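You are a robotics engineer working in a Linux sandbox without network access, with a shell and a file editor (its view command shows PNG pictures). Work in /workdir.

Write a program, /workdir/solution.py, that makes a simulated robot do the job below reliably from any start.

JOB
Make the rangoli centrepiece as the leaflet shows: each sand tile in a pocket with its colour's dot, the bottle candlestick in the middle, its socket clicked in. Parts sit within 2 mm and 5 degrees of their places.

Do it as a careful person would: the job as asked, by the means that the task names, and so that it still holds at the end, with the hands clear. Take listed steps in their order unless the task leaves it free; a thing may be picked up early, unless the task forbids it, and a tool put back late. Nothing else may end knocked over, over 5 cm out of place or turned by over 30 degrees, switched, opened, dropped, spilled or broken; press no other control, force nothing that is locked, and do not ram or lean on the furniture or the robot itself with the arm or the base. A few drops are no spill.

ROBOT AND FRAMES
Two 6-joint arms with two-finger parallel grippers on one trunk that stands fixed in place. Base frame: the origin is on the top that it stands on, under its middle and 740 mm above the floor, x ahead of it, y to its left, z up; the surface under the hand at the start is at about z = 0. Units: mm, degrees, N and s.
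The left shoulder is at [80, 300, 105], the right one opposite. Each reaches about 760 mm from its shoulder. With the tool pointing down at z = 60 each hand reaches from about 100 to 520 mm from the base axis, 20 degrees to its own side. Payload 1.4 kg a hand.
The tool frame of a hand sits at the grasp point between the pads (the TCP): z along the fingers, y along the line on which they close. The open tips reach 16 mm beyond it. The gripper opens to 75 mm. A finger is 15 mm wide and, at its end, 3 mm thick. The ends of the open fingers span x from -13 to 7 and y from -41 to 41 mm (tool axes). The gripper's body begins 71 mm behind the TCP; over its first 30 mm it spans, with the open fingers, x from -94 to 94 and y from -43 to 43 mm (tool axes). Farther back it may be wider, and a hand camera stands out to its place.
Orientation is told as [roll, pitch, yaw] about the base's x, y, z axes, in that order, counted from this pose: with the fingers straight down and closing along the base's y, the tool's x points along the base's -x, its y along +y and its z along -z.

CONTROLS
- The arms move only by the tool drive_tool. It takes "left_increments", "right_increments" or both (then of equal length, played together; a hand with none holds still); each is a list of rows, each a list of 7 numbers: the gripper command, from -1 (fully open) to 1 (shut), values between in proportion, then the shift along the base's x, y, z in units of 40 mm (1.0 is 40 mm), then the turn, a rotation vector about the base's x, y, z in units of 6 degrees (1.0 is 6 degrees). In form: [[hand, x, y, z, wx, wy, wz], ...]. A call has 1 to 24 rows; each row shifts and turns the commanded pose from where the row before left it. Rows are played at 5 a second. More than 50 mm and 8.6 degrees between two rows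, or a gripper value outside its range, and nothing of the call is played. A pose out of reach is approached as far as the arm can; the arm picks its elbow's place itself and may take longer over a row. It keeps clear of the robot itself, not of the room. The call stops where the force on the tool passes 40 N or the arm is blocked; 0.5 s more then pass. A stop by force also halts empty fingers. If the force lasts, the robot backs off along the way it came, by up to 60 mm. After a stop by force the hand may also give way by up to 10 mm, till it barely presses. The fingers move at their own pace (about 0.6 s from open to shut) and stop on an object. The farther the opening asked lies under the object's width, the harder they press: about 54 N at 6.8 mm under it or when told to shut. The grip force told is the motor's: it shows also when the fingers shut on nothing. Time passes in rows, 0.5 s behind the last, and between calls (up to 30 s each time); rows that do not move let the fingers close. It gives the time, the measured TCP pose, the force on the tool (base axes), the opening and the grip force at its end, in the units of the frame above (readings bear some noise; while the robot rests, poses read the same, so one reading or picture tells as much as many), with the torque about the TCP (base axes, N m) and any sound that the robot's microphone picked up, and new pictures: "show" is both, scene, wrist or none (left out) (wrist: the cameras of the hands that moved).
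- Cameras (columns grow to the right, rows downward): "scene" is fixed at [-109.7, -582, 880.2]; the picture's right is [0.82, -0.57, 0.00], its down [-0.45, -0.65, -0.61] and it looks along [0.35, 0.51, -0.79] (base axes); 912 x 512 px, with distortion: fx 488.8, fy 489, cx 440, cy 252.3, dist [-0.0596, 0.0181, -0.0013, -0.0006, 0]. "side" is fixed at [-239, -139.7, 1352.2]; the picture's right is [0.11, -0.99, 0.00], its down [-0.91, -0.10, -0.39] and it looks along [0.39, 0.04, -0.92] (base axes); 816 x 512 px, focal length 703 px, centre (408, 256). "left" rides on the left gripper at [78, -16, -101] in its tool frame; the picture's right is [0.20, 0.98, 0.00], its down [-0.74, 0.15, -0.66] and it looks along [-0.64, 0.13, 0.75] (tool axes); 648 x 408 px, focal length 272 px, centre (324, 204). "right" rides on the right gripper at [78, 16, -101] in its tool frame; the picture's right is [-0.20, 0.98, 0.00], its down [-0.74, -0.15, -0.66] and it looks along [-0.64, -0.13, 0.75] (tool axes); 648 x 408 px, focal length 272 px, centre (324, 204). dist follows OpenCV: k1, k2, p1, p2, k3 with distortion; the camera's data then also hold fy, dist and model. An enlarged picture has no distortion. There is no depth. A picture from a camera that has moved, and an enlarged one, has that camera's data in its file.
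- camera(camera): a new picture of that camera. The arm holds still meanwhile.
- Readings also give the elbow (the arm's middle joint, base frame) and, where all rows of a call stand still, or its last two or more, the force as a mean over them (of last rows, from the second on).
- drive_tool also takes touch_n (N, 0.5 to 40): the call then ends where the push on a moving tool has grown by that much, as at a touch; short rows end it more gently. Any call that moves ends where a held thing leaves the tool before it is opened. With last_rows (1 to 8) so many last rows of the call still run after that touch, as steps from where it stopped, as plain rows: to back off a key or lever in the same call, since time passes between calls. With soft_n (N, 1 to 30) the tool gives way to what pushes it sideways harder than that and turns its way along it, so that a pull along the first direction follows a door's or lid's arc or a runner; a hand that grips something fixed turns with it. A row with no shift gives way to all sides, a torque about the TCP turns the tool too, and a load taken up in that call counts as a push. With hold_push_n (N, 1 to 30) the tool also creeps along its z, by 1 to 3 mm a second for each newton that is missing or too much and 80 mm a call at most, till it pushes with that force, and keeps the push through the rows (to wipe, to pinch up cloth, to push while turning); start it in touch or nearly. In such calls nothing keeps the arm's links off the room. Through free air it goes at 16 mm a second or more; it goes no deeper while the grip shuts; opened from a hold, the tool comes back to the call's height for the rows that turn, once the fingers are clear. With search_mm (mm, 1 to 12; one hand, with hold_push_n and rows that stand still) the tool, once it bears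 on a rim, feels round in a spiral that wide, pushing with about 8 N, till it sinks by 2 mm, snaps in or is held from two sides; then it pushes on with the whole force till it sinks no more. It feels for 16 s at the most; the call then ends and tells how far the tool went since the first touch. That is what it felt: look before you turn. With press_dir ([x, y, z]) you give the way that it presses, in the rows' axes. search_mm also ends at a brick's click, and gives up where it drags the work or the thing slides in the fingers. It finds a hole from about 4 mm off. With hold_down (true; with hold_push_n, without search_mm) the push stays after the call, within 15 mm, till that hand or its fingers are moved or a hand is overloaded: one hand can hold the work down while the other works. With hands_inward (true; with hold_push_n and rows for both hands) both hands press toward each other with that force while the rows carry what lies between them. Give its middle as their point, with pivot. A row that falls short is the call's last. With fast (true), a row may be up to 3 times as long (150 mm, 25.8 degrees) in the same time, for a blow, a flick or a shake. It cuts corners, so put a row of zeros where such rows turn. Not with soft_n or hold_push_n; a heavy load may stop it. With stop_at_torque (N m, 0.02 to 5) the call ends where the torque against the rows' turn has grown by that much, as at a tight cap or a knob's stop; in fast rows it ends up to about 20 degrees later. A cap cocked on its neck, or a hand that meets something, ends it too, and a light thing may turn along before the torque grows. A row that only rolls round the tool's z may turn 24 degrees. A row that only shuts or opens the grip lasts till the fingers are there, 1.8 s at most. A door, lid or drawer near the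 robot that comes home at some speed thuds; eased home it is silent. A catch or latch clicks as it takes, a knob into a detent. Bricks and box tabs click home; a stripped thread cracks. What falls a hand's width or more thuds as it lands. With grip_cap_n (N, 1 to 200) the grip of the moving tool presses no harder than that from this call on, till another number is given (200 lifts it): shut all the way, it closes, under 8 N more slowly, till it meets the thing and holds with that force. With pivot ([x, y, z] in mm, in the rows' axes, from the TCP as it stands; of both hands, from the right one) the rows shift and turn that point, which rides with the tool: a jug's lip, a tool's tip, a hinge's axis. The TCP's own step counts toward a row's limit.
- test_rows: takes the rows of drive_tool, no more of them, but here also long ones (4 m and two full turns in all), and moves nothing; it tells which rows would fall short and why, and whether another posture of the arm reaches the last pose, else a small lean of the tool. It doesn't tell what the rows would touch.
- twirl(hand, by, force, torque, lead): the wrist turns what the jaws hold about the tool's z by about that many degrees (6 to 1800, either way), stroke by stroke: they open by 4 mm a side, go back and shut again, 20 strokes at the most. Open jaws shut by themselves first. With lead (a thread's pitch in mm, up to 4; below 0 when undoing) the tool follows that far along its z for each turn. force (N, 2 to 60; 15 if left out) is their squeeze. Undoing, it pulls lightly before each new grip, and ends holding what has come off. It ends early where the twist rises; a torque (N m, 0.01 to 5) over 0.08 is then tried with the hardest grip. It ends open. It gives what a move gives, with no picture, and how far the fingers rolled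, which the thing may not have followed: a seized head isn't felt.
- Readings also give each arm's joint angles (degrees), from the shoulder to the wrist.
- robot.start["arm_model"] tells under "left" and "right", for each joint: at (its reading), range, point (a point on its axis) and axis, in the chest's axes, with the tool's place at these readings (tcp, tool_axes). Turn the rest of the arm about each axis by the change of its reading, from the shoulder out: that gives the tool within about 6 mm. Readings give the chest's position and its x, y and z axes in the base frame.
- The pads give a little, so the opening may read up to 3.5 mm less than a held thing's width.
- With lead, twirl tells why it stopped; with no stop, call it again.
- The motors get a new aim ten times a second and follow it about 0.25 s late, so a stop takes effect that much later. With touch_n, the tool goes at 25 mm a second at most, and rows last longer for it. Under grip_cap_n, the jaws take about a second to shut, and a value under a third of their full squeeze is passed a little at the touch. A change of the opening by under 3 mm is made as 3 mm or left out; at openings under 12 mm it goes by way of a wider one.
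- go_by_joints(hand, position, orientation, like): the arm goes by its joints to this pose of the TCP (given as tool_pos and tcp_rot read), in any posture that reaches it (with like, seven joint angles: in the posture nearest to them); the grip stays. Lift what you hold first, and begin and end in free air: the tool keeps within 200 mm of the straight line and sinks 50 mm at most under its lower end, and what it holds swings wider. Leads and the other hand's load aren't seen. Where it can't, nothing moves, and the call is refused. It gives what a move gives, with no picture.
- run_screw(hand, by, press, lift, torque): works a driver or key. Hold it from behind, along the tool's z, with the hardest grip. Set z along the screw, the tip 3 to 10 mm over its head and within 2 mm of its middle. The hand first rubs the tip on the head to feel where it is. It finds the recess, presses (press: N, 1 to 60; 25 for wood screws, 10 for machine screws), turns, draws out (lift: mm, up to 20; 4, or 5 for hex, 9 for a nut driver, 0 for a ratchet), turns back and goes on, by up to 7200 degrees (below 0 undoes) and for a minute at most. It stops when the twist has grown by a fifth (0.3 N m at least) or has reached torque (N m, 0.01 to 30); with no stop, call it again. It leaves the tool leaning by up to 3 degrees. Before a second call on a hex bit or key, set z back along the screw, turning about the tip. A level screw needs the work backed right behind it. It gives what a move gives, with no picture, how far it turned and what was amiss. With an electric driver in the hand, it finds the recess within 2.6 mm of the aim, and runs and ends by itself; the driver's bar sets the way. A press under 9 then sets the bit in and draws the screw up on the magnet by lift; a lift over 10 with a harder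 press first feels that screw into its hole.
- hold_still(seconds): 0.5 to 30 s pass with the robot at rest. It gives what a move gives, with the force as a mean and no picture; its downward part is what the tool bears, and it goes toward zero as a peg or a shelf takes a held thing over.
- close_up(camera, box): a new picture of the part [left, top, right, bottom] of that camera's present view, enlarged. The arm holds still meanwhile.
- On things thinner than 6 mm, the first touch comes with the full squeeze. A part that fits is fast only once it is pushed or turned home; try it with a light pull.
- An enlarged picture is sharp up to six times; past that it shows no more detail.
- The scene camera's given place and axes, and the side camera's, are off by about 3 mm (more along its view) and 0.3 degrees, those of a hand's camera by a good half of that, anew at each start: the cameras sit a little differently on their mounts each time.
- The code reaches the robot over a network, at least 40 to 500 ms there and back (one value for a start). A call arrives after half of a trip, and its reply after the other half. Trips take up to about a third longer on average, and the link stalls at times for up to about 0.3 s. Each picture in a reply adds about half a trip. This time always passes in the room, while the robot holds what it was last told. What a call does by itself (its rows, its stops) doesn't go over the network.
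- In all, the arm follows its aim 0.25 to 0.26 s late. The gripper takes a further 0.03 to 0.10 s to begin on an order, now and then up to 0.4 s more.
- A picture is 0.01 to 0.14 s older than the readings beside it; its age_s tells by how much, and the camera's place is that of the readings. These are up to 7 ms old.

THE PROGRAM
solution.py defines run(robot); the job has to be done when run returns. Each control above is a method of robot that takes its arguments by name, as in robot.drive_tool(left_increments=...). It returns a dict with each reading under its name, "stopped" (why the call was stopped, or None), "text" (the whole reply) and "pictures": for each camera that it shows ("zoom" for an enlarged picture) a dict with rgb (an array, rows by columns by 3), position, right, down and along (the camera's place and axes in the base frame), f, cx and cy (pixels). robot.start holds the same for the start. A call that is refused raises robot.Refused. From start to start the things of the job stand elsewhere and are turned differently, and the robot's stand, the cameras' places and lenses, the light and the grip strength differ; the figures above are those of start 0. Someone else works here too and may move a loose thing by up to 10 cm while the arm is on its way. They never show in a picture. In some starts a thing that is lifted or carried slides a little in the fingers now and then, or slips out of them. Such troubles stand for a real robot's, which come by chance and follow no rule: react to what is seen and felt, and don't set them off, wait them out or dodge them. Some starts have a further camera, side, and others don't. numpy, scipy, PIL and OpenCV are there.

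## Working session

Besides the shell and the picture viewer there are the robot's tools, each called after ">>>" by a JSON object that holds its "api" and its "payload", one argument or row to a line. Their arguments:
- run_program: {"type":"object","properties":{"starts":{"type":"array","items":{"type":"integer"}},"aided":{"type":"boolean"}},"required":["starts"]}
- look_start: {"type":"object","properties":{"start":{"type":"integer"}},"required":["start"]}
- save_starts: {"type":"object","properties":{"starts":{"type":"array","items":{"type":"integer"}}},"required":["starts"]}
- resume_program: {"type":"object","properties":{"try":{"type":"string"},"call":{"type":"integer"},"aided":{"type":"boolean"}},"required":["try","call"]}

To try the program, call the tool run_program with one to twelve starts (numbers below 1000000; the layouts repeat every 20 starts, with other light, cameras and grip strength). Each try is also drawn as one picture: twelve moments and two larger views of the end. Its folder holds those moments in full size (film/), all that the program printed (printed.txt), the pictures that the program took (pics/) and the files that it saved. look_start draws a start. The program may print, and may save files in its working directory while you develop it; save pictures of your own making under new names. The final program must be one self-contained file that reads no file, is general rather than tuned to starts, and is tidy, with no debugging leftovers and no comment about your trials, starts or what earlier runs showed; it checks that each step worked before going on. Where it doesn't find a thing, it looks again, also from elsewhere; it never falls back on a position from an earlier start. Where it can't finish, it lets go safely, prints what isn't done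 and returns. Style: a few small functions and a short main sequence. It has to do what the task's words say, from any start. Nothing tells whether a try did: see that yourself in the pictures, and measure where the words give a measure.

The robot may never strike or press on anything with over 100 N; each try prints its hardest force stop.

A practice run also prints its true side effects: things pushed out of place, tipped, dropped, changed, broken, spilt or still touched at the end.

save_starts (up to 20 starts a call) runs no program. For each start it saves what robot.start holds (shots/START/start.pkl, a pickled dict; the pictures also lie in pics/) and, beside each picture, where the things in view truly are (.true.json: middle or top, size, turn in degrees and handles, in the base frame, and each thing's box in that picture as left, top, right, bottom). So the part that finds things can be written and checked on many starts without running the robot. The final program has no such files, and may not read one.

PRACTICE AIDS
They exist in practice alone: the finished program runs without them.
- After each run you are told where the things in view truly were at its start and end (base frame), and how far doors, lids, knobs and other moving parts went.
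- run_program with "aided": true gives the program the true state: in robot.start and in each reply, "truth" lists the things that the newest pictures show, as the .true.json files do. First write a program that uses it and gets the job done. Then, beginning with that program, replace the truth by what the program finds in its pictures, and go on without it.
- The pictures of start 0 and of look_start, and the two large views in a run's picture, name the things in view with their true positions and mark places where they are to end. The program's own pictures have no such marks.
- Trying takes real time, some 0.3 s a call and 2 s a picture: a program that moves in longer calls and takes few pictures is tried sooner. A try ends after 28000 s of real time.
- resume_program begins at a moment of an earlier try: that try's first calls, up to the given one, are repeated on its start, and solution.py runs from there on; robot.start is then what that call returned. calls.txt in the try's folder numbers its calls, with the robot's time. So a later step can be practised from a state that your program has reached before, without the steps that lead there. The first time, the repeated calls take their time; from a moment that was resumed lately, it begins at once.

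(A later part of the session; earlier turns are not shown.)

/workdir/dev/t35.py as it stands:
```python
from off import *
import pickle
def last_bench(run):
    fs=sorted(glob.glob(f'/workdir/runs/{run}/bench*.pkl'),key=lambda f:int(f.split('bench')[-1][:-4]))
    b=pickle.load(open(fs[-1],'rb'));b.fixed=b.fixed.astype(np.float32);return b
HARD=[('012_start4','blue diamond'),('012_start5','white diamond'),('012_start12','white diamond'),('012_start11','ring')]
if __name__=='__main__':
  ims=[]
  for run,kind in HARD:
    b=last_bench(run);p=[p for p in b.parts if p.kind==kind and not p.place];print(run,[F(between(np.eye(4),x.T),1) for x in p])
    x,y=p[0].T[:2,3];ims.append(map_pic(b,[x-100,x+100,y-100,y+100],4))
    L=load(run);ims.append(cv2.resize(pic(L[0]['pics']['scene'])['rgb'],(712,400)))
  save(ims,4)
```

```bash
cd /workdir/dev; cat p7_job.py p9_dev.py
```

```text
# ---------------------------------------------------------------- the bench: what is known, and looking for it

# Swing, shoulder, elbow, wrist turn and roll of the right arm for a first look over the table.
SURVEY = [(-45, -15, 60, -20, 90), (-10, -30, 90, -20, 90), (25, -15, 60, -20, 90), (60, -10, 60, -20, 90),
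          (50, -20, 100, 0, 0), (60, -5, 70, 20, -90), (25, -35, 90, 20, -90), (-10, -5, 70, 20, -90),
          (-45, -30, 90, 20, -90), (-20, -25, 100, 0, 0)]
# Each part of the candlestick: its foot's height over the slate's top, and how far it slides down to get there.
STACK = {"bottle": (-6, 6), "ring": (102, 42), "socket": (132, 12), "dish": (148, 22), "candle": (150, 20)}
# How far the pose of a part that rests, or is held, is usually off what is known of it.
RESTING, HELD = [3, 3, 1.5, 0.4, 0.4, 4], [1.2, 0.8, 1.2, 1.2, 2, 2]
STEPS = ["petal", "diamond", *STACK]
CANDLESTICK = Shape(CIRCLE, PROFILES["bottle"][:-2] + [(r, z + 138, colour) for r, z, colour in PROFILES["socket"][4:]])
SLATE = prism(circle(0, 0, SLATE_RADIUS), SLATE_TOP)


class Bench:
    """The arms, the slate with its places, the furniture and the parts."""

    def __init__(self, arms):
        self.arms = arms
        self.slate, self.places, self.parts, self.doubts, self.tall = None, [], [], [], []
        self.fixed = np.maximum(165, np.minimum(2.1 * (MAP_POINTS[..., 0] - 465), 300))

    def solids(self, without=()):
        """The parts, the slate and the taller furniture."""
        return ([(SHAPES[part.kind], part.T) for part in self.parts if not any(part is other for other in without)]
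                + ([] if self.slate is None else [(SLATE, self.slate @ pose(z=-SLATE_TOP))]) + self.tall)

    def heights(self, without=()):
        return np.maximum(self.fixed, height_map(self.solids(without)))

    def rim(self, z=0, radius=SLATE_RADIUS):
        return apply(self.slate, np.insert(circle(0, 0, radius), 2, z, axis=1))

    def room_at(self, T, part=None):
        """The room for a hand that takes or sets a part at T; high up on the candlestick, that is not in its way."""
        return Room(self.heights([part] + [p for p in self.parts if p.place and p.kind in STACK and T[2, 3] > 60]))

    def floor(self, point):
        """The height of what a part would stand on there; None off the work area."""
        if norm(point[:2] - self.slate[:2, 3]) < SLATE_RADIUS:
            return SLATE_TOP
        height = np.median(self.fixed[cells(circle(*point[:2], 12))])
        return min(height, TRAY_FLOOR) if height < 20 and self.table[cells(point)] else None

    def wary_room(self):
        """The room with allowance for the tall parts that may stand anywhere."""
        lost = [SHAPES[kind].height + 15 for kind in ("bottle", "candle") if self.missing(kind) > 0]
        return Room(np.maximum(self.heights(), max(lost, default=0)))

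    def travel(self, arm, goal, room=None):
        """Take one arm to these motor angles, with the other one out of the way."""
        room = room or Room(self.heights())
        for other in self.arms:
            if other is not arm and np.abs(other.q - other.rest).max() > 5:
                other.swing(route(other, other.rest, room))
        arm.swing(route(arm, goal, room))

    def look_at(self, arm, target, points=None):
        room = self.wary_room()
        self.travel(arm, viewpoint(arm, target, room), room)
        return arm.look(points)

    def survey(self):
        room = self.wary_room()
        for arm in self.arms:
            side = SIDE[arm.hand]
            for swing, shoulder, elbow, turn, roll in SURVEY:
                self.travel(arm, np.array([side * swing, shoulder, elbow, 84, side * turn, side * roll]), room)
                yield arm.look()

    def explore(self):
        """Calibrate on the slate, first from high up and then from nearer, and map the table."""
        for arm in self.arms:
            arm.errors = ERROR_MEAN.copy()
        views, sightings, known = list(self.survey()), [], 0
        for wanted in (4, 5):
            for arm in self.arms:
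                for _ in range(wanted):
                    sightings += self.sight_slate(views[known:])
                    known = len(views)
                    if self.slate is None:
                        raise Trouble("the slate was not found")
                    views.append(self.look_at(arm, self.slate[:3, 3], self.rim()))
            self.slate = calibrate(self.arms, sightings, self.slate)
            for view in views:
                view.update()
            self.map_table(views)
            self.places = self.read_places([view for view, _ in sightings])
            self.take_stock(views)
            log('slate', F(between(np.eye(4), self.slate)))
        log('parts', [(p.kind, F(p.T[:3, 3], 0), round(heading(p.T)), round(float(p.score), 2)) for p in self.parts])

    def map_table(self, views):
        """Note the furniture and the table's extent; walls may stand along its edges."""
        self.green, self.parts = ever_seen(views, "green"), []
        solids, table = furniture(self.green, views), convex(cv2.erode(self.green, np.ones((15, 15)))) > 0
        self.tall = [solid for solid in solids if solid[0].height > 20]
        self.fixed = np.maximum(height_map(solids), leaflet_heights(views, self.green | (height_map(solids) > 0)))
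        self.table = table & (MAP_POINTS[..., 0] > 60) & (MAP_POINTS[..., 0] < 680)
        x, y, _ = MAP_POINTS[table].T
        for arm in self.arms:
            arm.walls = max(x.max(), 680), min(y.min(), -650), max(y.max(), 650)

    def sight_slate(self, views):
        sightings = []
        for view in views:
            S = see_slate([view], self.slate)
            if S is not None:
                self.slate = pose(*S[:2, 3], SLATE_TOP, rz=heading(S)) if self.slate is None else self.slate
                sightings.append((view, inv(view.T) @ S))
        return sightings

    def read_places(self, views):
        """The pockets, each for the colour that its dot shows, and the places of the candlestick's parts."""
        places = []
        for form, colours, first, radius, dot in [("petal", ("yellow", "red"), 0, 70, 74),
                                                  ("diamond", ("white", "blue"), 30, 95, 95)]:
            turns = range(first, 360, 60)
            dots = apply(self.slate, [(dot * cos(turn), dot * sin(turn), -POCKET_DEPTH) for turn in turns])
            votes = [sum(sample(view.mask(colour), view.pixels(dots)).astype(int) for view in views) for colour in colours]
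            places += [SimpleNamespace(kind=f"{colours[choice]} {form}", T=pose(rz=turn) @ pose(radius, 0, -POCKET_DEPTH),
                                       slide=POCKET_DEPTH) for turn, choice in zip(turns, np.argmax(votes, 0))]
        return places + [SimpleNamespace(kind=kind, T=pose(z=z), slide=slide) for kind, (z, slide) in STACK.items()]

    def missing(self, kind):
        return sum(place.kind == kind for place in self.places) - sum(part.kind == kind for part in self.parts)

    def open_places(self):
        return [place for place in self.places if not any(part.place is place for part in self.parts)]

    def follow_slate(self, S):
        """Take note if the slate, seen at S, has been moved with all that is on it; tells whether it has."""
        if S is None or norm(between(self.slate, S)[[0, 1, 5]] * [1, 1, 2]) < 8:
            return False
        log('SLATE MOVED', F(between(self.slate, S)))
        self.slate = pose(*S[:2, 3], SLATE_TOP, rz=heading(S))
        for part in self.parts:
            part.T = self.slate @ part.place.T if part.place else part.T
        return True

    def is_gone(self, part, views):
        """Whether the pictures that should show the part show neither its colours nor its edges."""
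        others = self.solids([part])
        shares = {view: colour_share(view, part.kind, part.T, others) for view in views}
        views = [view for view in views if shares[view] is not None and view.scale(part.T[:3, 3]) > 1]
        return bool(views) and max(shares[view] for view in views) < 0.15 and fit_edges(
            views, SHAPES[part.kind], part.T, RESTING, 6, others)[1] < 0.5

    def take_stock(self, views):
        """Forget the parts that are gone and add those that are newly seen; tells whether anything has changed."""
        before = [id(self.slate), *map(id, self.parts)]
        self.follow_slate(see_slate(views[-1:], self.slate))
        for part in [part for part in self.parts if self.is_gone(part, views)]:
            log('gone', part.kind, F(part.T[:3, 3], 0))
            self.forget(part)
        for kind, colours in KEYS:
            sights = [sight for view in views * (self.missing(kind) > 0)
                      for sight in sightings_of(view, kind, colours, self.floor)]
            for sight in sorted(sights, key=lambda sight: -sight.score):
                if self.missing(kind) > 0 and not self.explained(sight):
                    sight.score = confirm(sight, views, self.tall) * sight.score ** (0.25 * (kind != 'bottle'))
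                    (self.parts if sight.score > 0.68 else self.doubts).append(sight)
        return before != [id(self.slate), *map(id, self.parts)]

    def explained(self, sight):
        return any(explains(part, sight) for part in self.parts)

    def forget(self, part):
        """Strike a part off, and note where to look for it first."""
        self.parts = [other for other in self.parts if other is not part]
        self.doubts += [SimpleNamespace(kind=part.kind, T=pose(*RNG.normal(size=2) * off) @ part.T, score=2 - off / 100)
                        for off in (0, 30, 60)]

    def search(self):
        """Look round till no part is missing: where one may be, then where the table was hidden, then all over."""
        unseen = (self.green == 0) & (self.heights() == 0) & self.table & (MAP_POINTS[..., 0] < 620)
        for attempt in range(30):
            lost = [kind for kind in SHAPES if self.missing(kind) > 0]
            self.doubts = sorted((doubt for doubt in self.doubts if doubt.kind in lost), key=lambda doubt: doubt.score)
            if not lost:
                return
            if attempt in (12, 24):
                self.take_stock(list(self.survey()))
                continue
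            if self.doubts and self.doubts[-1].score > RNG.uniform(0.3, 0.7):
                target = self.doubts.pop().T[:3, 3]
            else:
                target = MAP_POINTS.reshape(-1, 3)[cv2.blur(np.float32(unseen), (15, 15)).argmax()]
            log('search', lost, F(target, 0))
            unseen &= norm(MAP_POINTS - target, axis=2) > 70
            with suppress(Trouble):
                arm = min(self.arms, key=lambda arm: norm(target - arm_base(arm.hand)))
                self.take_stock([self.look_at(arm, np.r_[target[:2], 15])])
        raise Trouble("not found: " + ", ".join(lost))

    def free_spots(self):
        """Level places on the table or a tray with room for any part."""
        heights, reach = self.heights(), disc(41)
        level = (cv2.dilate(heights, reach) == cv2.erode(heights, reach)) & (
            (heights == TRAY_FLOOR) | (cv2.erode(self.green, reach) > 0))
        return np.c_[MAP_POINTS[level][:, :2], heights[level]][::23]

    def lift(self, part):
        """How far a part has to rise to be clear of what it stands in or on."""
        return LIFT + (STACK[part.kind][1] if part.kind in STACK and part.T[2, 3] > 60 else 0)

    def plan(self, wanted):
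        """The best move toward filling one of these places; what lies loose on the slate, or in the way, goes first."""
        def near(parts, T, radius):
            return [[part] for part in parts if norm((part.T - T)[:2, 3]) < radius]

        loose, kinds = [part for part in self.parts if part.place is None], {place.kind for place in wanted}
        due, later = ([part for part in loose if (part.kind in kinds) == now] for now in (True, False))
        later.sort(key=lambda part: norm((part.T - due[0].T)[:2, 3]))
        for parts in near(loose, self.slate, SLATE_RADIUS) + [due] + near(later, due[0].T, 110):
            if options := self.options(parts, parts[0].kind in kinds):
                return min(options, key=lambda move: move.price + RNG.uniform(0, 0.5))
        raise Trouble(f"no arm can bring the {due[0].kind} to its place")

    def options(self, parts, due):
        """Moves of one of these parts: home if they are due, and to a free spot if that is barred or awkward."""
        places = [place for place in self.open_places() if any(place.kind == part.kind for part in parts)]
        room = self.room_at(self.slate @ places[0].T, parts[0] if len(parts) == 1 else None)
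        sets = [(arm, place, holds(arm, place.kind, self.slate @ place.T, room, place.slide + LIFT))
                for place, arm in product(places, self.arms)]
        rooms = [self.room_at(part.T, part) for part in parts]
        for among in (None, range(len(GRASPS[form_of(parts[0].kind)]))):
            takes = [(arm, part, holds(arm, part.kind, part.T, room, self.lift(part), among))
                     for part, room in zip(parts, rooms) for arm in self.arms]
            if any(price < 14 for _, _, take in takes for price, _ in take.values()):
                break
        pairs = [(take, put) for take, put in product(takes, sets) if take[2] and put[2] and take[1].kind == put[1].kind]
        direct = [move for (arm, part, take), (other, place, put) in pairs if due and arm is other
                  for move in moves(arm, part, take, place, put)]
        return direct if any(move.price < 17 for move in direct) else direct + self.detours(pairs)

    def detours(self, pairs):
        """Moves to a free spot from which one arm or the other can bring the part home."""
        room, spots, options = Room(self.heights()), self.free_spots(), []
        for _ in range(1500 * bool(pairs)):
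            (arm, part, take), (other, place, put) = pairs[RNG.integers(len(pairs))]
            ways = norm(spots - part.T[:3, 3], axis=1) + norm(spots - (self.slate @ place.T)[:3, 3], axis=1)
            pick = min(RNG.integers(len(spots), size=8), key=lambda k: ways[k])
            T = pose(*spots[pick], rz=RNG.uniform(0, 360))
            first = moves(arm, part, take, None, holds(arm, part.kind, T, room, LIFT, take))
            then = first and moves(other, part, holds(other, part.kind, T, room, LIFT, put), place, put)
            if then:
                options.append(min(first, key=lambda move: move.price))
                options[-1].price += min(move.price for move in then) + ways[pick] / 100
            if len(options) > 25:
                break
        return options


# ---------------------------------------------------------------- moving a part

def corners_of(kind, T):
    return apply(T, SHAPES[kind].skin)


def measure_part(bench, arm, part, wide):
    """The part's pose from a wide picture and an enlarged one, or None if they do not show it."""
    others, shape = bench.solids([part]), SHAPES[part.kind]
    T, share = fit_edges([wide], shape, part.T, RESTING, 7, others)
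    if share > 0.35:
        T, share = fit_edges([arm.look(corners_of(part.kind, T))], shape, T, [1.5, 1.5, 1.5, 0.4, 0.4, 2], 3, others)
    log(' at', F(between(part.T, T)), round(share, 2))
    return T if share > 0.48 else None


def measure_load(arm):
    """Find anew how the part sits in the fingers; between the pads it can mainly slide, and turn about their line."""
    part = arm.load
    view = arm.look(corners_of(part.kind, arm.tool @ part.held))
    view.T, view.tool = inv(view.tool) @ view.T, np.eye(4)
    T, share = fit_edges([view], SHAPES[part.kind], part.held, HELD, 6)
    if share < 0.45:
        T, share = fit_edges([view], SHAPES[part.kind], part.held, [5, 1, 5, 1.5, 10, 3], 12)
        share -= 0.2
    log(' held', F(between(part.held, T)), round(share, 2))
    if share < 0.45:
        raise Trouble(f"the {part.kind} cannot be made out in the fingers")
    part.held = T


def measure_slate(bench, arm):
    """The slate's pose as this camera has it now; once the bottle stands on it, that serves as the mark."""
    S = see_slate([arm.look()], bench.slate)
    log(' slate', S is not None and F(between(bench.slate, S)))
    if bench.follow_slate(S):
        raise Trouble("the slate has been moved")
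    stack = {part.kind: part for part in bench.parts if part.place and part.kind in STACK}
    if arm.load.kind in STACK and stack:
        T = (bench.slate if S is None else S) @ stack["bottle"].place.T
        view = arm.look(apply(T @ pose(z=55), prism(circle(0, 0, 27), 115).skin))
        others = bench.solids([stack["bottle"], stack.get("socket")]) + [(SHAPES[arm.load.kind], arm.tool @ arm.load.held)]
        B, share = fit_edges([view], CANDLESTICK if "socket" in stack else SHAPES["bottle"], T, [3, 3, 2, 0.7, 0.7, 0.1], 5, others)
        log(' bottle', F(between(T, B)), round(share, 2))
        S = B @ inv(stack["bottle"].place.T) if share > 0.5 else None
    if S is None:
        raise Trouble(f"the place for the {arm.load.kind} cannot be made out")
    return S


def let_go(arm, width):
    arm.grip(width + 14)
    arm.load = None
    arm.shift(np.r_[arm.tool[:3, :3] @ STANDOFF[:3, 3], 0, 0, 0])


def approach(bench, move):
    """Bring the hand before the part and measure it: from there, or first from elsewhere if it is hidden from there."""
    arm, part, before = move.arm, move.part, move.grasp.T @ STANDOFF
    arm.opening, part.T = move.grasp.opening, move.start
    eye = apply(part.T @ before, arm.mount[:3, 3])
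    screened = hidden(corners_of(part.kind, part.T), eye, triangles_of(bench.tall)).mean() > 0.3
    if screened:
        wide = bench.look_at(arm, apply(part.T, [0, 0, SHAPES[part.kind].height + 3]))
    else:
        bench.travel(arm, arm.angles(part.T @ before))
        wide = arm.look()
    if bench.take_stock([wide]):
        raise Trouble("something has been moved")
    T = measure_part(bench, arm, part, wide)
    if T is None:
        bench.forget(part)
        raise Trouble(f"the {part.kind} is not where it was")
    part.T = T
    if price_of(arm, move.grasp, T, bench.room_at(T, part), pose()) == np.inf and norm(between(move.start, T)) > 3:
        raise Trouble(f"the {part.kind} needs another grasp")
    if screened:
        bench.travel(arm, arm.angles(T @ before))


def pick_up(bench, move):
    """Grip the part and lift it."""
    arm, part, way = move.arm, move.part, move.grasp
    with suppress(Trouble):
        arm.settle(part.T @ way.T @ pose(z=-14), 1.5)
        arm.settle(part.T @ way.T, 0.8)
        log(' grasp', F(between(part.T @ way.T, arm.tool)))
        arm.grip(0)
    bench.forget(part)
    log(' width', arm.width)
    if not (way.width - 5 if way.exact else 17) < arm.width < way.width + 3:
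        let_go(arm, max(way.width, arm.width - 10))
        raise Trouble(f"the fingers missed the {part.kind}")
    arm.load, part.held, part.index = part, inv(arm.tool) @ part.T, move.index
    arm.shift([0, 0, bench.lift(part), 0, 0, 0], 6)


def press_home(arm, goal):
    """Lower the held part until it bears, the socket until it snaps in; tells whether it is home."""
    def off():
        return between(goal, arm.tool @ arm.load.held)

    def home():
        log(' down', F(off()), arm.reply[arm.hand + '_force'], arm.heard)
        return "snap" in arm.heard if snaps else off()[2] < 1.3

    arm.heard, snaps = "", arm.load.kind == "socket" and goal[2, 3] > 60
    log(' over', F(off()))
    with suppress(Trouble):
        arm.shift([0, 0, -off()[2] - 4, 0, 0, 0], 3)
        for _ in range(8 if snaps else 1):
            if home():
                return True
            arm.shift(np.r_[-0.7 * off()[:2], -2.5, 0, 0, 0])
    return home()


def set_in(bench, move):
    """Bring the held part over its place, line it up and press it home."""
    arm, part = move.arm, move.part
    above = pose(z=move.place.slide + LIFT) @ move.goal
    bench.travel(arm, arm.angles(above @ inv(part.held)))
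    for _ in range(4):
        measure_load(arm)
        goal = measure_slate(bench, arm) @ inv(bench.slate) @ move.goal
        arm.settle(pose(z=move.place.slide + 8) @ goal @ inv(part.held), 1.5)
        arm.settle(pose(z=move.place.slide + 3) @ goal @ inv(part.held), 0.6)
        if press_home(arm, goal):
            return release(bench, arm, goal, move.place)
        arm.shift([0, 0, move.place.slide + 8, 0, 0, 0])
        arm.settle(above @ inv(part.held), 2)
    raise Trouble(f"the {part.kind} does not go into its place")


def set_aside(bench, arm, goal):
    """Stand the held part on a free spot."""
    bench.travel(arm, arm.angles(pose(z=LIFT) @ goal @ inv(arm.load.held)))
    with suppress(Trouble):
        measure_load(arm)
    arm.settle(pose(z=6) @ goal @ inv(arm.load.held), 1.5)
    press_home(arm, goal)
    release(bench, arm, goal, None)


def release(bench, arm, goal, place):
    """Let go and look; the part counts as placed only if it is seen to sit right, or was heard to snap in."""
    part = arm.load
    arm.shift([0, 0, 2, 0, 0, 0])
    let_go(arm, arm.width + 1)
    part.T, bench.doubts = goal, []
    bench.parts.append(part)
    wide = arm.look()
    T = goal if place and part.kind == "socket" else measure_part(bench, arm, part, wide)
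    if T is None and part.kind in STACK and (colour_share(wide, part.kind, goal, bench.solids([part])) or 0) > 0.5:
        T = goal
    if T is None:
        bench.forget(part)
        raise Trouble(f"the {part.kind} is not as it was put")
    part.T, off = T, between(goal, T)
    if place and norm(off[:2]) < 5 and abs(off[2]) < 4.5 and norm(off[3:5]) < 4:
        part.place, part.T = place, bench.slate @ place.T
    elif place:
        raise Trouble(f"the {part.kind} does not sit right")


def carry_out(bench, move):
    """Make a move; till a part is home, the poses tried count against trying them again."""
    arm, part = move.arm, move.part
    log('MOVE', part.kind, arm.hand, F(move.start[:3, 3], 0), '->', 'home' if move.place else 'aside' if move.grasp.exact else 'rough', F(move.goal[:3, 3], 0), round(move.price, 1), move.index, F(arm.angles(move.start @ move.grasp.T), 0), F(arm.angles(move.goal @ move.grasp.T), 0))
    dump(bench)
    move.arm.tried += [move.start @ move.grasp.T, move.goal @ move.grasp.T]
    approach(bench, move)
    pick_up(bench, move)
    if move.place:
        set_in(bench, move)
        move.arm.tried = []
    else:
        set_aside(bench, move.arm, move.goal)


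def free_hand(bench, arm):
    """After trouble: note a part that has slipped out, or stand the held one on the nearest free spot."""
    part = arm.load
    arm.grip(0)
    if arm.width < 12:
        part.T, arm.load, bench.doubts = arm.tool @ part.held, None, []
        log('SLIPPED', part.kind, F(part.T[:3, 3], 0), arm.heard)
        return bench.forget(part)
    room = Room(bench.heights())
    for spot in sorted(bench.free_spots(), key=lambda spot: norm(spot - arm.tool[:3, 3])):
        for _, goal in holds(arm, part.kind, pose(*spot, rz=RNG.uniform(0, 360)), room, LIFT, [part.index]).values():
            return set_aside(bench, arm, goal)
    let_go(arm, arm.width)


# ---------------------------------------------------------------- the job

def next_step(bench):
    """Do the next thing that the leaflet asks for; tells whether all is done."""
    for arm in bench.arms:
        if arm.load:
            free_hand(bench, arm)
    for step in STEPS:
        if places := [place for place in bench.open_places() if place.kind.endswith(step)]:
            bench.search()
            carry_out(bench, bench.plan(places))
            return False
    arm = min(bench.arms, key=lambda arm: norm(bench.slate[:3, 3] - arm_base(arm.hand)))
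    bench.take_stock([bench.look_at(arm, point, bench.rim()) for point in bench.rim(20, 80)[::12]])
    return not bench.open_places()


def run(robot):
    arms, bench, troubles, done = [Arm(robot, hand) for hand in SIDE], None, [], False
    for arm in arms:
        arm.swing([np.r_[arm.q[0], -15, arm.q[2:]], arm.rest])
    while not done and len(troubles) < 20:
        try:
            if bench is None:
                fresh = Bench(arms)
                fresh.explore()
                bench = fresh
                dump(bench)
            done = next_step(bench)
        except (Trouble, robot.Refused) as trouble:
            log('TROUBLE', trouble)
            bench and dump(bench)
            troubles.append(trouble)
    if not done:
        print("Not finished:", troubles[-1], bench and [place.kind for place in bench.open_places()])
    for arm in arms * bool(bench):
        with suppress(Trouble):
            if arm.load:
                free_hand(bench, arm)
            bench.travel(arm, arm.rest)


def F(a, n=2):
    return np.round(a, n).tolist() if n else np.round(a).astype(int).tolist()


REC = [None]


def log(*a):
    if REC[0]:
        with open('notes.txt', 'a') as f:
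            print(f'[{REC[0].n}]', *a, file=f)
    else:
        print(*a)


def dump(bench):
    import copy, pickle
    if REC[0]:
        b = copy.copy(bench)
        b.arms = [copy.copy(a) for a in b.arms]
        for a in b.arms:
            a.robot = a.reply = None
            if a.load:
                a.load = SimpleNamespace(**{**vars(a.load), 'view': None})
        b.parts = [SimpleNamespace(**{**vars(p), 'view': None}) for p in b.parts]
        b.doubts, b.fixed = [], b.fixed.astype(np.float16)
        pickle.dump(b, open(f'bench{REC[0].n}.pkl', 'wb'))
```

```bash
cd /workdir; grep -n -E "MOVE red petal" runs/019_start28/notes.txt; sed -n 1,140p runs/019_start28/notes.txt | cut -c1-200
```

```text
15:[115] MOVE red petal right [258, 115, 6] -> home [308, -164, 14] 3.7 3 [60, 49, 54, 74, -1, 68] [34, 15, 107, 56, -1, -23]
42:[193] MOVE red petal right [338, 128, 6] -> home [198, -216, 14] 4.8 14 [56, 48, 55, 58, -14, -40] [38, -34, 146, 50, 13, 39]
45:[195] MOVE red petal right [334, 67, 6] -> home [298, -285, 14] 5.3 13 [55, 43, 65, 62, -8, -43] [6, -4, 127, 59, -10, -111]
54:[215] MOVE red petal left [450, 131, 6] -> aside [356, 96, 6] 11.4 12 [-26, 41, 71, 70, 2, 65] [-35, 30, 88, 64, 2, 25]
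62:[235] MOVE red petal right [356, 95, 7] -> home [198, -216, 14] 4.1 12 [50, 50, 52, 74, -1, 110] [26, -14, 136, 56, -1, 28]
[66] cal 18 1.6 [1.1, 1.1, 1.1, 1.7]
[66] slate [267.62, -221.48, 20.0, 0.0, 0.0, 55.41]
[93] cal 28 1.5 [1.3, 1.4, 1.7, 2.3]
[93] slate [267.89, -222.0, 20.0, 0.0, 0.0, 55.25]
[93] parts [('bottle', [367, -507, 6], 0, 0.94), ('dish', [289, -592, 6], 0, 0.92), ('ring', [249, -462, 6], 0, 0.98), ('yellow petal', [424, -10, 6], 74, 0.98), ('yellow petal', [263, 6, 6], 22, 0.83
[93] MOVE yellow petal right [263, 6, 6] -> home [338, -228, 14] 3.4 3 [54, 32, 83, 61, -1, 30] [13, 16, 105, 56, 0, 16]
[96]  at [-1.21, 1.3, -1.39, 0.02, -0.0, -0.83] 0.9
[102]  grasp [0.23, 0.58, -0.47, -0.02, -0.03, -0.08]
[103]  width 28.6
[106]  held [-0.39, -0.2, -0.36, 0.3, 0.17, 0.04] 0.81
[107]  slate [0.38, -0.16, -1.0, 0.01, 0.06, -0.02]
[109]  over [-0.18, 0.4, 9.28, -0.03, 0.02, -0.07]
[110]  down [-0.31, 0.49, -0.65, -0.01, 0.22, -0.03] [3.8, -0.2, 13.2] 
[115]  at [-0.94, 0.53, 1.45, 0.0, 0.01, 0.24] 0.93
[115] MOVE red petal right [258, 115, 6] -> home [308, -164, 14] 3.7 3 [60, 49, 54, 74, -1, 68] [34, 15, 107, 56, -1, -23]
[118]  at [0.5, -0.15, -2.07, 0.01, -0.06, 0.76] 0.94
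[127]  grasp [-0.45, 0.14, 0.41, 0.1, 0.15, 0.05]
[128]  width 28.6
[131]  held [0.98, 0.49, -0.28, -0.17, 0.16, 0.12] 0.92
[132]  slate [0.34, 0.23, -0.56, -0.01, -0.03, 0.0]
[137]  over [0.42, -0.23, 9.25, -0.04, 0.04, 0.11]
[138]  down [-0.01, -0.72, -0.97, -0.2, 0.14, 0.11] [4.2, 2.7, 8.6] 
[143]  at [-1.03, -0.36, 0.64, -0.06, 0.06, 0.41] 0.97
[143] MOVE yellow petal right [348, 56, 6] -> home [228, -280, 14] 4.2 12 [48, 50, 52, 74, -1, 55] [17, -14, 136, 55, 0, -41]
[146]  at [0.52, -0.85, -2.01, 0.01, 0.06, -0.16] 0.98
[151]  grasp [-0.14, 0.45, -0.53, -0.08, 0.01, 0.14]
[152]  width 28.6
[155]  held [-0.45, 2.09, -0.92, -0.3, 0.14, 0.26] 0.83
[156]  slate [0.44, -0.01, 0.46, 0.04, -0.14, -0.04]
[159]  over [-0.43, -0.07, 9.1, 0.04, -0.12, 0.23]
[160]  down [-0.18, -0.62, -0.68, -0.01, -0.21, 0.25] [0.9, 0.5, 6.7] 
[165]  at [-1.04, -0.35, 0.62, -0.07, 0.09, 0.39] 0.88
[165] MOVE yellow petal right [424, -10, 6] -> home [238, -159, 14] 4.2 4 [41, 48, 56, 65, -6, -34] [44, -7, 129, 52, -10, -73]
[168]  at [0.09, 0.08, -1.96, 0.02, 0.08, -0.15] 0.98
[175]  grasp [0.01, 0.28, -0.57, -0.24, -0.18, 0.24]
[176]  width 28.6
[179]  held [-0.26, 0.07, 0.13, -0.11, 0.13, -0.0] 0.98
[180]  slate [0.18, 0.62, -0.2, 0.09, -0.12, -0.04]
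[187]  over [-0.31, -0.38, 8.52, 0.16, -0.0, -0.02]
[188]  down [0.62, -0.8, -0.55, 0.08, -0.28, -0.13] [2.0, 1.6, 10.0] 
[193]  at [0.39, -1.21, 0.8, -0.02, 0.0, 0.03] 0.92
[193] MOVE red petal right [338, 128, 6] -> home [198, -216, 14] 4.8 14 [56, 48, 55, 58, -14, -40] [38, -34, 146, 50, 13, 39]
[195] gone red petal [338, 128, 6]
[195] TROUBLE something has been moved
[195] MOVE red petal right [334, 67, 6] -> home [298, -285, 14] 5.3 13 [55, 43, 65, 62, -8, -43] [6, -4, 127, 59, -10, -111]
[198]  at [0.57, 0.92, -2.06, -0.1, 0.1, 0.05] 0.98
[202]  grasp [-0.5, 0.24, -0.2, -0.04, 0.17, 0.03]
[203]  width 28.6
[206]  held [-0.23, -0.1, -0.04, -0.38, 0.35, -0.11] 0.95
[207]  slate [-0.2, 0.08, 0.07, 0.13, 0.06, -0.05]
[209]  over [-0.33, 0.07, 9.28, 0.11, 0.05, 0.08]
[210]  down [-3.39, -0.47, 0.94, 0.02, 0.22, -0.03] [-0.3, 0.3, 24.1] 
[215]  at [0.46, 1.31, 2.26, 0.24, 0.08, -0.44] 0.57
[215] MOVE red petal left [450, 131, 6] -> aside [356, 96, 6] 11.4 12 [-26, 41, 71, 70, 2, 65] [-35, 30, 88, 64, 2, 25]
[221]  at [-2.53, 0.97, 0.7, 0.0, -0.01, 0.25] 0.96
[224]  grasp [-0.08, -0.45, 0.48, 0.05, 0.17, 0.25]
[225]  width 28.6
[228]  held [-0.91, -0.39, -0.43, -0.13, 0.27, -0.36] 0.99
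[229]  over [0.47, -0.23, 5.38, 0.18, 0.05, -0.08]
[230]  down [0.83, -0.28, -0.5, 0.22, -0.04, -0.1] [3.3, -2.4, 7.6] 
[235]  at [-0.04, -0.81, 0.55, 0.02, -0.0, -0.25] 0.99
[235] MOVE red petal right [356, 95, 7] -> home [198, -216, 14] 4.1 12 [50, 50, 52, 74, -1, 110] [26, -14, 136, 56, -1, 28]
[241]  at [0.29, 0.84, -2.86, 0.02, 0.11, 0.02] 0.99
[249]  grasp [-0.13, -0.57, -0.38, -0.07, 0.14, -0.19]
[250]  width 28.6
[253]  held [0.46, 0.08, -0.6, -0.04, -0.33, -0.17] 0.81
[254]  slate [0.45, 0.04, -0.03, 0.06, -0.09, -0.09]
[256]  over [0.28, -0.38, 8.77, 0.09, -0.03, 0.07]
[257]  down [-0.06, 0.19, -1.29, 0.22, 0.26, 0.14] [2.9, -0.5, 20.2] 
[262]  at [-0.64, 0.58, 0.63, -0.06, 0.0, 0.36] 0.95
[262] MOVE white diamond right [144, 82, 0] -> home [260, -317, 14] 3.5 12 [82, 37, 76, 64, -1, -26] [-14, -7, 130, 54, 0, 48]
[265]  at [0.69, 0.55, -1.37, 0.07, -0.02, 0.89] 0.79
[267]  grasp [-0.22, 0.0, 0.77, -0.16, -0.06, 0.14]
[268]  width 19.4
[272]  held [-0.25, 0.35, 0.23, 0.32, -0.14, -0.32] 0.98
[273]  slate [0.45, -0.69, 0.12, 0.02, -0.05, -0.05]
[276]  over [-0.27, 0.0, 9.05, -0.19, 0.21, -0.11]
[277]  down [-0.07, 1.76, -1.43, -0.08, 0.16, -0.02] [2.3, -3.1, 14.1] 
[282]  at [-0.46, 1.22, 0.58, -0.0, 0.06, -0.24] 0.97
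[282] MOVE white diamond right [256, 57, 6] -> home [354, -181, 14] 3.4 12 [60, 41, 69, 67, -1, 25] [27, 20, 100, 57, -1, -31]
[286]  at [-0.05, 0.29, -1.03, -0.18, -0.15, -0.71] 0.94
[289]  grasp [0.48, -0.17, -0.51, -0.37, -0.13, -0.27]
[290]  width 19.7
[293]  held [0.59, -0.37, 0.81, 0.49, -0.17, -0.88] 0.94
[294]  slate [0.4, -0.22, -1.0, 0.01, 0.01, -0.04]
[302]  over [0.48, 0.7, 10.08, 0.06, -0.28, 0.01]
[303]  down [-0.53, 0.24, -1.15, -0.24, -0.2, 0.12] [0.8, -0.2, 8.9] 
[308]  at [-1.01, 0.26, 0.71, -0.04, -0.02, -0.46] 0.95
[308] MOVE blue diamond right [345, 3, 6] -> home [346, -276, 14] 3.4 12 [49, 45, 62, 70, -1, -10] [5, 15, 106, 56, 0, 7]
[311]  at [0.4, -0.56, -2.15, 0.03, -0.0, 1.36] 0.87
[314]  grasp [0.16, -0.02, -0.57, -0.01, -0.08, 0.18]
[315]  width 19.4
[318]  held [-0.26, -0.24, 0.19, 0.63, -0.39, 0.14] 0.83
[319]  slate [0.43, -0.37, -0.7, -0.01, 0.07, 0.02]
[326]  over [-0.86, 0.01, 9.18, 0.1, -0.02, -0.32]
[327]  down [-0.23, -0.06, -0.7, 0.1, -0.03, -0.21] [-3.4, -0.5, 4.6] 
[332]  at [-0.88, -0.5, 1.07, -0.07, -0.07, -0.46] 0.88
[332] MOVE blue diamond left [439, 53, 6] -> home [276, -127, 14] 4.8 13 [-29, 44, 64, 69, -7, -63] [-61, 51, 48, 72, 3, 1]
[337]  at [1.21, -0.52, 0.39, 0.02, -0.09, 3.3] 0.95
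[339]  grasp [0.14, -0.59, 0.03, -0.06, -0.32, 0.19]
[340]  width 19.4
[343]  held [0.7, -0.43, 0.1, 0.28, 0.13, -0.56] 0.9
[344]  slate [1.1, -0.49, -0.09, -0.0, 0.08, 0.1]
[349]  over [-0.18, 0.54, 8.77, 0.03, 0.1, -0.03]
[350]  down [-0.33, 1.21, -0.97, -0.25, -0.03, 0.11] [2.3, -6.1, 6.4] 
[355]  at [-1.67, -0.03, -0.1, -0.05, -0.02, -0.1] 0.97
[355] MOVE white diamond left [237, 178, 6] -> home [190, -168, 14] 5.5 22 [-36, -8, 133, 56, 12, 80] [-72, 54, 43, 74, 1, -8]
[358]  at [0.12, -0.14, 1.02, -0.15, 0.01, -0.33] 0.89
[364]  grasp [-0.23, 0.49, -0.19, 0.24, -0.08, 0.11]
[365]  width 19.4
[368]  held [0.16, -0.73, 0.47, 0.27, -0.66, 0.33] 0.91
[369]  slate [1.34, -0.22, 0.09, -0.03, 0.01, 0.14]
[372]  over [-0.22, -0.39, 9.24, -0.05, 0.09, -0.04]
[373]  down [-0.36, 1.01, -1.13, -0.05, 0.09, -0.03] [2.0, -5.5, 8.3] 
[378]  at [-2.78, 1.79, 2.26, 0.04, -0.02, 0.29] 0.91
[378] MOVE blue diamond right [468, -110, 0] -> home [182, -263, 14] 8.9 18 [41, 29, 100, 37, 26, -114] [7, 10, 126, 70, -6, 9]
[384]  at [0.15, 1.14, -1.69, 0.25, -0.03, 2.55] 0.99
[384] TROUBLE the blue diamond needs another grasp
[384] MOVE blue diamond right [468, -109, -2] -> home [182, -263, 14] 13.3 30 [31, 47, 60, 70, -1, -65] [0, -28, 145, 61, 0, 62]
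[387]  at [0.36, -0.15, -1.34, -0.1, 0.04, 0.35] 0.89
[393]  grasp [-0.45, 0.26, -0.48, 0.04, 0.2, 0.07]
[394]  width 38.6
[398]  held [-0.13, -0.01, -1.7, -0.06, 0.17, 0.15] 0.97
[399]  slate [0.08, 0.5, 0.23, 0.01, -0.09, 0.12]
[405]  over [0.31, 0.31, 8.59, 0.07, -0.33, -0.34]
[406]  down [-0.72, 0.59, -1.08, 0.16, -0.29, -0.24] [2.7, -0.6, 14.5] 
[411]  at [-0.46, -0.22, -0.37, -0.02, 0.03, -0.07] 0.98
[411] MOVE bottle right [367, -507, 6] -> home [268, -222, 14] 2.4 4 [-33, 23, 71, 74, -1, -5] [22, -10, 106, 72, -1, -5]
[414]  at [-0.68, -0.03, -0.71, -0.02, 0.16, -0.61] 0.84
[421]  grasp [0.36, -0.46, 0.11, 0.09, 0.18, -0.1]
[422]  width 24.8
[425]  held [0.85, -0.92, 0.08, 0.13, 0.1, -0.08] 0.88
[426]  slate [1.01, -0.58, -0.09, 0.02, -0.06, -0.15]
[432]  over [0.2, 0.23, 8.85, 0.03, -0.03, -0.2]
[433]  down [-0.69, -0.16, -1.07, 0.02, -0.03, -0.44] [0.8, 1.0, 13.8] 
[438]  at [-0.32, 0.23, 0.17, -0.02, 0.11, -0.66] 0.84
[438] MOVE ring right [249, -462, 6] -> home [268, -222, 122] 3.6 4 [-40, -1, 127, 42, 3, 17] [22, -11, 109, 69, -1, -5]
[441]  at [-0.15, 0.07, -0.05, 0.08, 0.03, 0.08] 0.96
[447]  grasp [0.06, 0.43, -0.27, -0.27, -0.17, 0.02]
[448]  width 44.8
```

```bash
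cd /workdir/dev; cat off.py t42.py show.py ed.py; cat ../solution.py; ls ../runs/019_start28 | head -30
```

```text
"""offline helpers"""
import os,glob,json,numpy as np
os.environ['OMP_NUM_THREADS']='1'
from io_ import load,pic
from PIL import Image
np.set_printoptions(precision=2,suppress=True,linewidth=200)
_src=''.join(open(f).read() for f in sorted(glob.glob('/workdir/dev/p[0-9]_*.py')))
open('/workdir/dev/main.py','w').write(_src)
from main import *
import main
def fake_arms(L):
    A={}
    for h in('left','right'):
        r=L[0]['r'];rx,ry,rz=r[h+'_tcp_rot']
        T=pose(*r[h+'_tool_pos'],rz=rz)@pose(ry=ry)@pose(rx=rx)@FINGERS_DOWN
        A[h]=SimpleNamespace(hand=h,width=75,play=0,errors=ERROR_MEAN.copy(),mount=inv(T)@camera_pose(pic(L[0]['pics'][h])),gain=np.ones(3))
    return A
def views_of(L,A):
    V={}
    for e in L[1:]:
        for h in A:
            if h+'_width' in e['r']: A[h].width=e['r'][h+'_width']
        for c,f in e['pics'].items():
            h=e['kw'].get('camera') if c=='zoom' else c
            if h in A: V[e['n']]=View(A[h],pic(f))
    return V
def truth(s):
    seen={}
    for f in glob.glob(f'/workdir/shots/{s%20}/pics/*.true.json'):
        for t in json.load(open(f))['things']: seen[(t['name'],tuple(t['centre']))]=t
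    return list(seen.values())
def save(ims,cols,name='a'):
    h=max(i.shape[0] for i in ims);w=max(i.shape[1] for i in ims);W=np.zeros((h*((len(ims)+cols-1)//cols),w*cols,3),np.uint8)
    for k,i in enumerate(ims): W[(k//cols)*h:(k//cols)*h+i.shape[0],(k%cols)*w:(k%cols)*w+i.shape[1]]=i
    Image.fromarray(W).save(f'/workdir/v/{name}.png')
def cal_run(name,ns=None):
    L=load(name);A=fake_arms(L);V=views_of(L,A);S=None;sg=[]
    for n,v in V.items():
        if v.f>300 or (ns and n not in ns): continue
        s=see_slate([v],S)
        if s is not None:
            S=s if S is None else S;sg.append((v,inv(v.T)@s))
    S=calibrate(list(A.values()),sg,S)
    for v in V.values(): v.update()
    return L,A,V,S,sg
def overlay(view,items,k=1.0,fingers=False):
    im=cv2.resize(view.rgb,None,fx=k,fy=k,interpolation=cv2.INTER_CUBIC)
    for shape,T in items:
        eye=view.T[:3,3];P=shape.edges(T,eye)[0]
        P=P[in_sight(view,P,items)]
        for p in (view.pixels(P)+.5)*k-.5:
            if abs(p).max()<5000: cv2.circle(im,tuple(np.round(p*16).astype(int)),20,(0,255,255),-1,cv2.LINE_AA,4)
    if fingers:
        for t in blockers(view,[]): cv2.polylines(im,[np.round((view.pixels(t)+.5)*k).astype(np.int32)],True,(255,0,255),1)
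    return im
def bench_of(r,D=None):
    import pickle
    D=D or pickle.load(open('/workdir/dev/surv2.pkl','rb'));A,V,S=D[r]
    L=load(r);st=dict(L[0]['r']);st['pictures']={k:pic(v) for k,v in L[0]['pics'].items()}
    b=Bench([Arm(SimpleNamespace(start=st),h) for h in SIDE]);b.slate=S;V=list(V.values());[v.__dict__.pop('colours',0) for v in V];b.map_table(V)
    for a in b.arms: a.errors=A[a.hand].errors
    b.places=b.read_places(V);b.take_stock(V);b.V=V
    return b
def map_pic(b,box,k=6):
    H=b.heights();im=np.dstack([np.clip(H*8,0,255),b.green*70,np.clip(H*2,0,255)]).astype(np.uint8)
    (i0,i1),(j0,j1)=cells(np.array([[box[0],box[2]],[box[1],box[3]]]))
    return cv2.resize(im[i0:i1,j0:j1][::-1,::-1].copy(),None,fx=k,fy=k,interpolation=0)
def replay(run):
    """views of a run with the calibration that it used"""
    import pickle
    L=load(run);A=fake_arms(L);fs=sorted(glob.glob(f'/workdir/runs/{run}/bench*.pkl'),key=lambda f:int(f.split('bench')[-1][:-4]))
    b=pickle.load(open(fs[0],'rb'))
    for a in b.arms: A[a.hand].errors=a.errors
    b.fixed=b.fixed.astype(np.float32)
    return L,views_of(L,A),b
from off import *
from t35 import *
import re
def bench_at(run,n):
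    b=pickle.load(open(f'/workdir/runs/{run}/bench{n}.pkl','rb'));b.fixed=b.fixed.astype(np.float32);return b
if __name__=='__main__':
  ims=[]
  for run,n in [('017_start4',434),('017_start5',365),('017_start14',376),('017_start12',437),('017_start12',324),('017_start14',413)]:
    L,V,b0=replay(run);b=bench_at(run,n)
    ks=[k for k in V if k>n and V[k].f<300][:1]
    for k in ks: ims.append(overlay(V[k],[s for s in b.solids() if s[0].height<100],1.0))
  save(ims,3)
import sys
from off import *
L=load(sys.argv[1]);a,b=map(int,sys.argv[2:4]);ims=[]
for e in L[a:b+1]:
    r=e['r']
    if e['call']=='drive_tool' or e['call']=='hold_still':
        h='left' if 'left_increments' in e['kw'] else 'right'
        rows=np.array(e['kw'].get(h+'_increments',[[0]*7]))
        print(e['n'],h[0],len(rows),F(rows[:,1:4].sum(0)*40,1),'pos',r[h+'_tool_pos'],'F',r[h+'_force'],'w',r[h+'_width'],r['stopped'] or '',{k:v for k,v in e['kw'].items() if 'incr' not in k} or '',r.get('sound',''))
    for c,f in e['pics'].items():
        im=pic(f)['rgb'];im=cv2.resize(im,(600,round(600*im.shape[0]/im.shape[1])),interpolation=cv2.INTER_AREA);cv2.putText(im,str(e['n']),(5,25),0,.8,(0,255,255),2);ims.append(im)
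if ims: save(ims[:12],3)
def sub(f,a,b):
    s=open(f).read();assert s.count(a)==1,(f,a,s.count(a));open(f,'w').write(s.replace(a,b))
def cut(f,a,b,new):
    """replace from a up to (not including) b"""
    s=open(f).read();i=s.index(a);j=s.index(b,i+1) if b else len(s);open(f,'w').write(s[:i]+new+s[j:])
import os,sys,traceback,time,json,pickle
os.environ['OMP_NUM_THREADS']=os.environ['OPENBLAS_NUM_THREADS']='1'
sys.path.insert(0,'/workdir/dev')
import main
from kin import Rec
def run(robot):
    fresh=robot.start['time_s']<.1
    main.REC[0]=robot=Rec(robot)
    try:
        if fresh: main.run(robot)
        else:
            import resume;resume.go(robot)
    except Exception:
        main.log(traceback.format_exc());print('CRASH',traceback.format_exc()[-200:])
    main.log('cpu',time.process_time())
bench115.pkl
bench143.pkl
bench165.pkl
bench193.pkl
bench195.pkl
bench215.pkl
bench235.pkl
bench262.pkl
bench282.pkl
bench308.pkl
bench332.pkl
bench355.pkl
bench378.pkl
bench384.pkl
bench411.pkl
bench438.pkl
bench462.pkl
bench486.pkl
bench515.pkl
bench93.pkl
calls.txt
film
film.png
log.jsonl
notes.txt
pics
printed.txt
solution.py
```

```bash
cd /workdir/dev; python show.py 019_start28 206 215; cat press.py; cat lean.py; cat ../runs/019_start28/printed.txt | cut -c1-400 | head -20
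```

```text
208 r 3 [-1.3, -0.8, -11.8] pos [309.6, -284.9, 55.6] F [-0.3, 0.2, 0.6] w 28.6   
209 r 3 [0.0, 0.0, -5.3] pos [309.3, -284.2, 50.6] F [-0.4, -0.4, 1.4] w 28.6   
210 r 7 [0.0, 0.0, -13.3] pos [306.2, -285.0, 42.2] F [-0.3, 0.3, 24.1] w 28.6   
211 r 3 [0.0, 0.0, 2.0] pos [307.9, -284.4, 43.4] F [-1.0, -0.2, 22.9] w 28.6   
212 r 2 [0.0, 0.0, 0.0] pos [308.6, -284.6, 46.4] F [-0.5, -0.5, 1.4] w 43.5   
213 r 5 [2.3, -5.8, 34.4] pos [310.6, -290.2, 71.8] F [0.1, 0.7, -2.0] w 43.5   
import re,glob,ast,numpy as np,collections,sys
D=collections.defaultdict(list)
for f in sorted(sum([glob.glob(f'/workdir/runs/{r}_*/notes.txt') for r in sys.argv[1:]],[])):
    for m in open(f).read().split('MOVE')[1:]:
        h=m.split('\n')[0]
        if 'home' not in h: continue
        kind=h.split()[1] if h.split()[1] in('petal','diamond') else h.split()[0]
        for p in m.split(' over ')[1:]:
            over=ast.literal_eval(p.split('\n')[0]);ds=[(ast.literal_eval(a),ast.literal_eval(b)) for a,b in re.findall(r' down (\[.*?\]) (\[.*?\])',p)]
            at=re.search(r' at (\[.*\])',p)
            if len(ds)==1: D[kind].append(np.r_[np.hypot(*over[:2]),np.hypot(*ds[0][0][:2]),ds[0][0][2],ds[0][1][2]])
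            elif kind!='socket': print(f.split('/')[-2],kind,'g',h.split(']')[2].split()[1],'over',np.round(over[:2],1),*[f"{np.round(d[0][:3],1)}{d[1][2]:.0f}N" for d in ds],at and round(ast.literal_eval(at[1])[2],1))
            else: D['socketN'].append([len(ds),ds[-1][0][2],ds[-1][1][2],0])
for k,v in D.items(): v=np.array(v);print(k,len(v),'mean',v.mean(0).round(1),'max',v.max(0).round(1))
from off import *
import kin,sys
for run in sorted(os.listdir('../runs')):
    if not run.startswith(tuple(sys.argv[1:])): continue
    L=[json.loads(l) for l in open(f'../runs/{run}/log.jsonl')];last=-9
    for e in L:
        for k,v in e['r'].items():
            if 'leant' in k or 'out of reach' in k and e['n']-last>1 and 'meet' in v:
                print(run,e['n'],k[:50],'|',str(v)[:70],'| L',F(kin.joints('left',e['r']),0),'R',F(kin.joints('right',e['r']),0));last=e['n']
```

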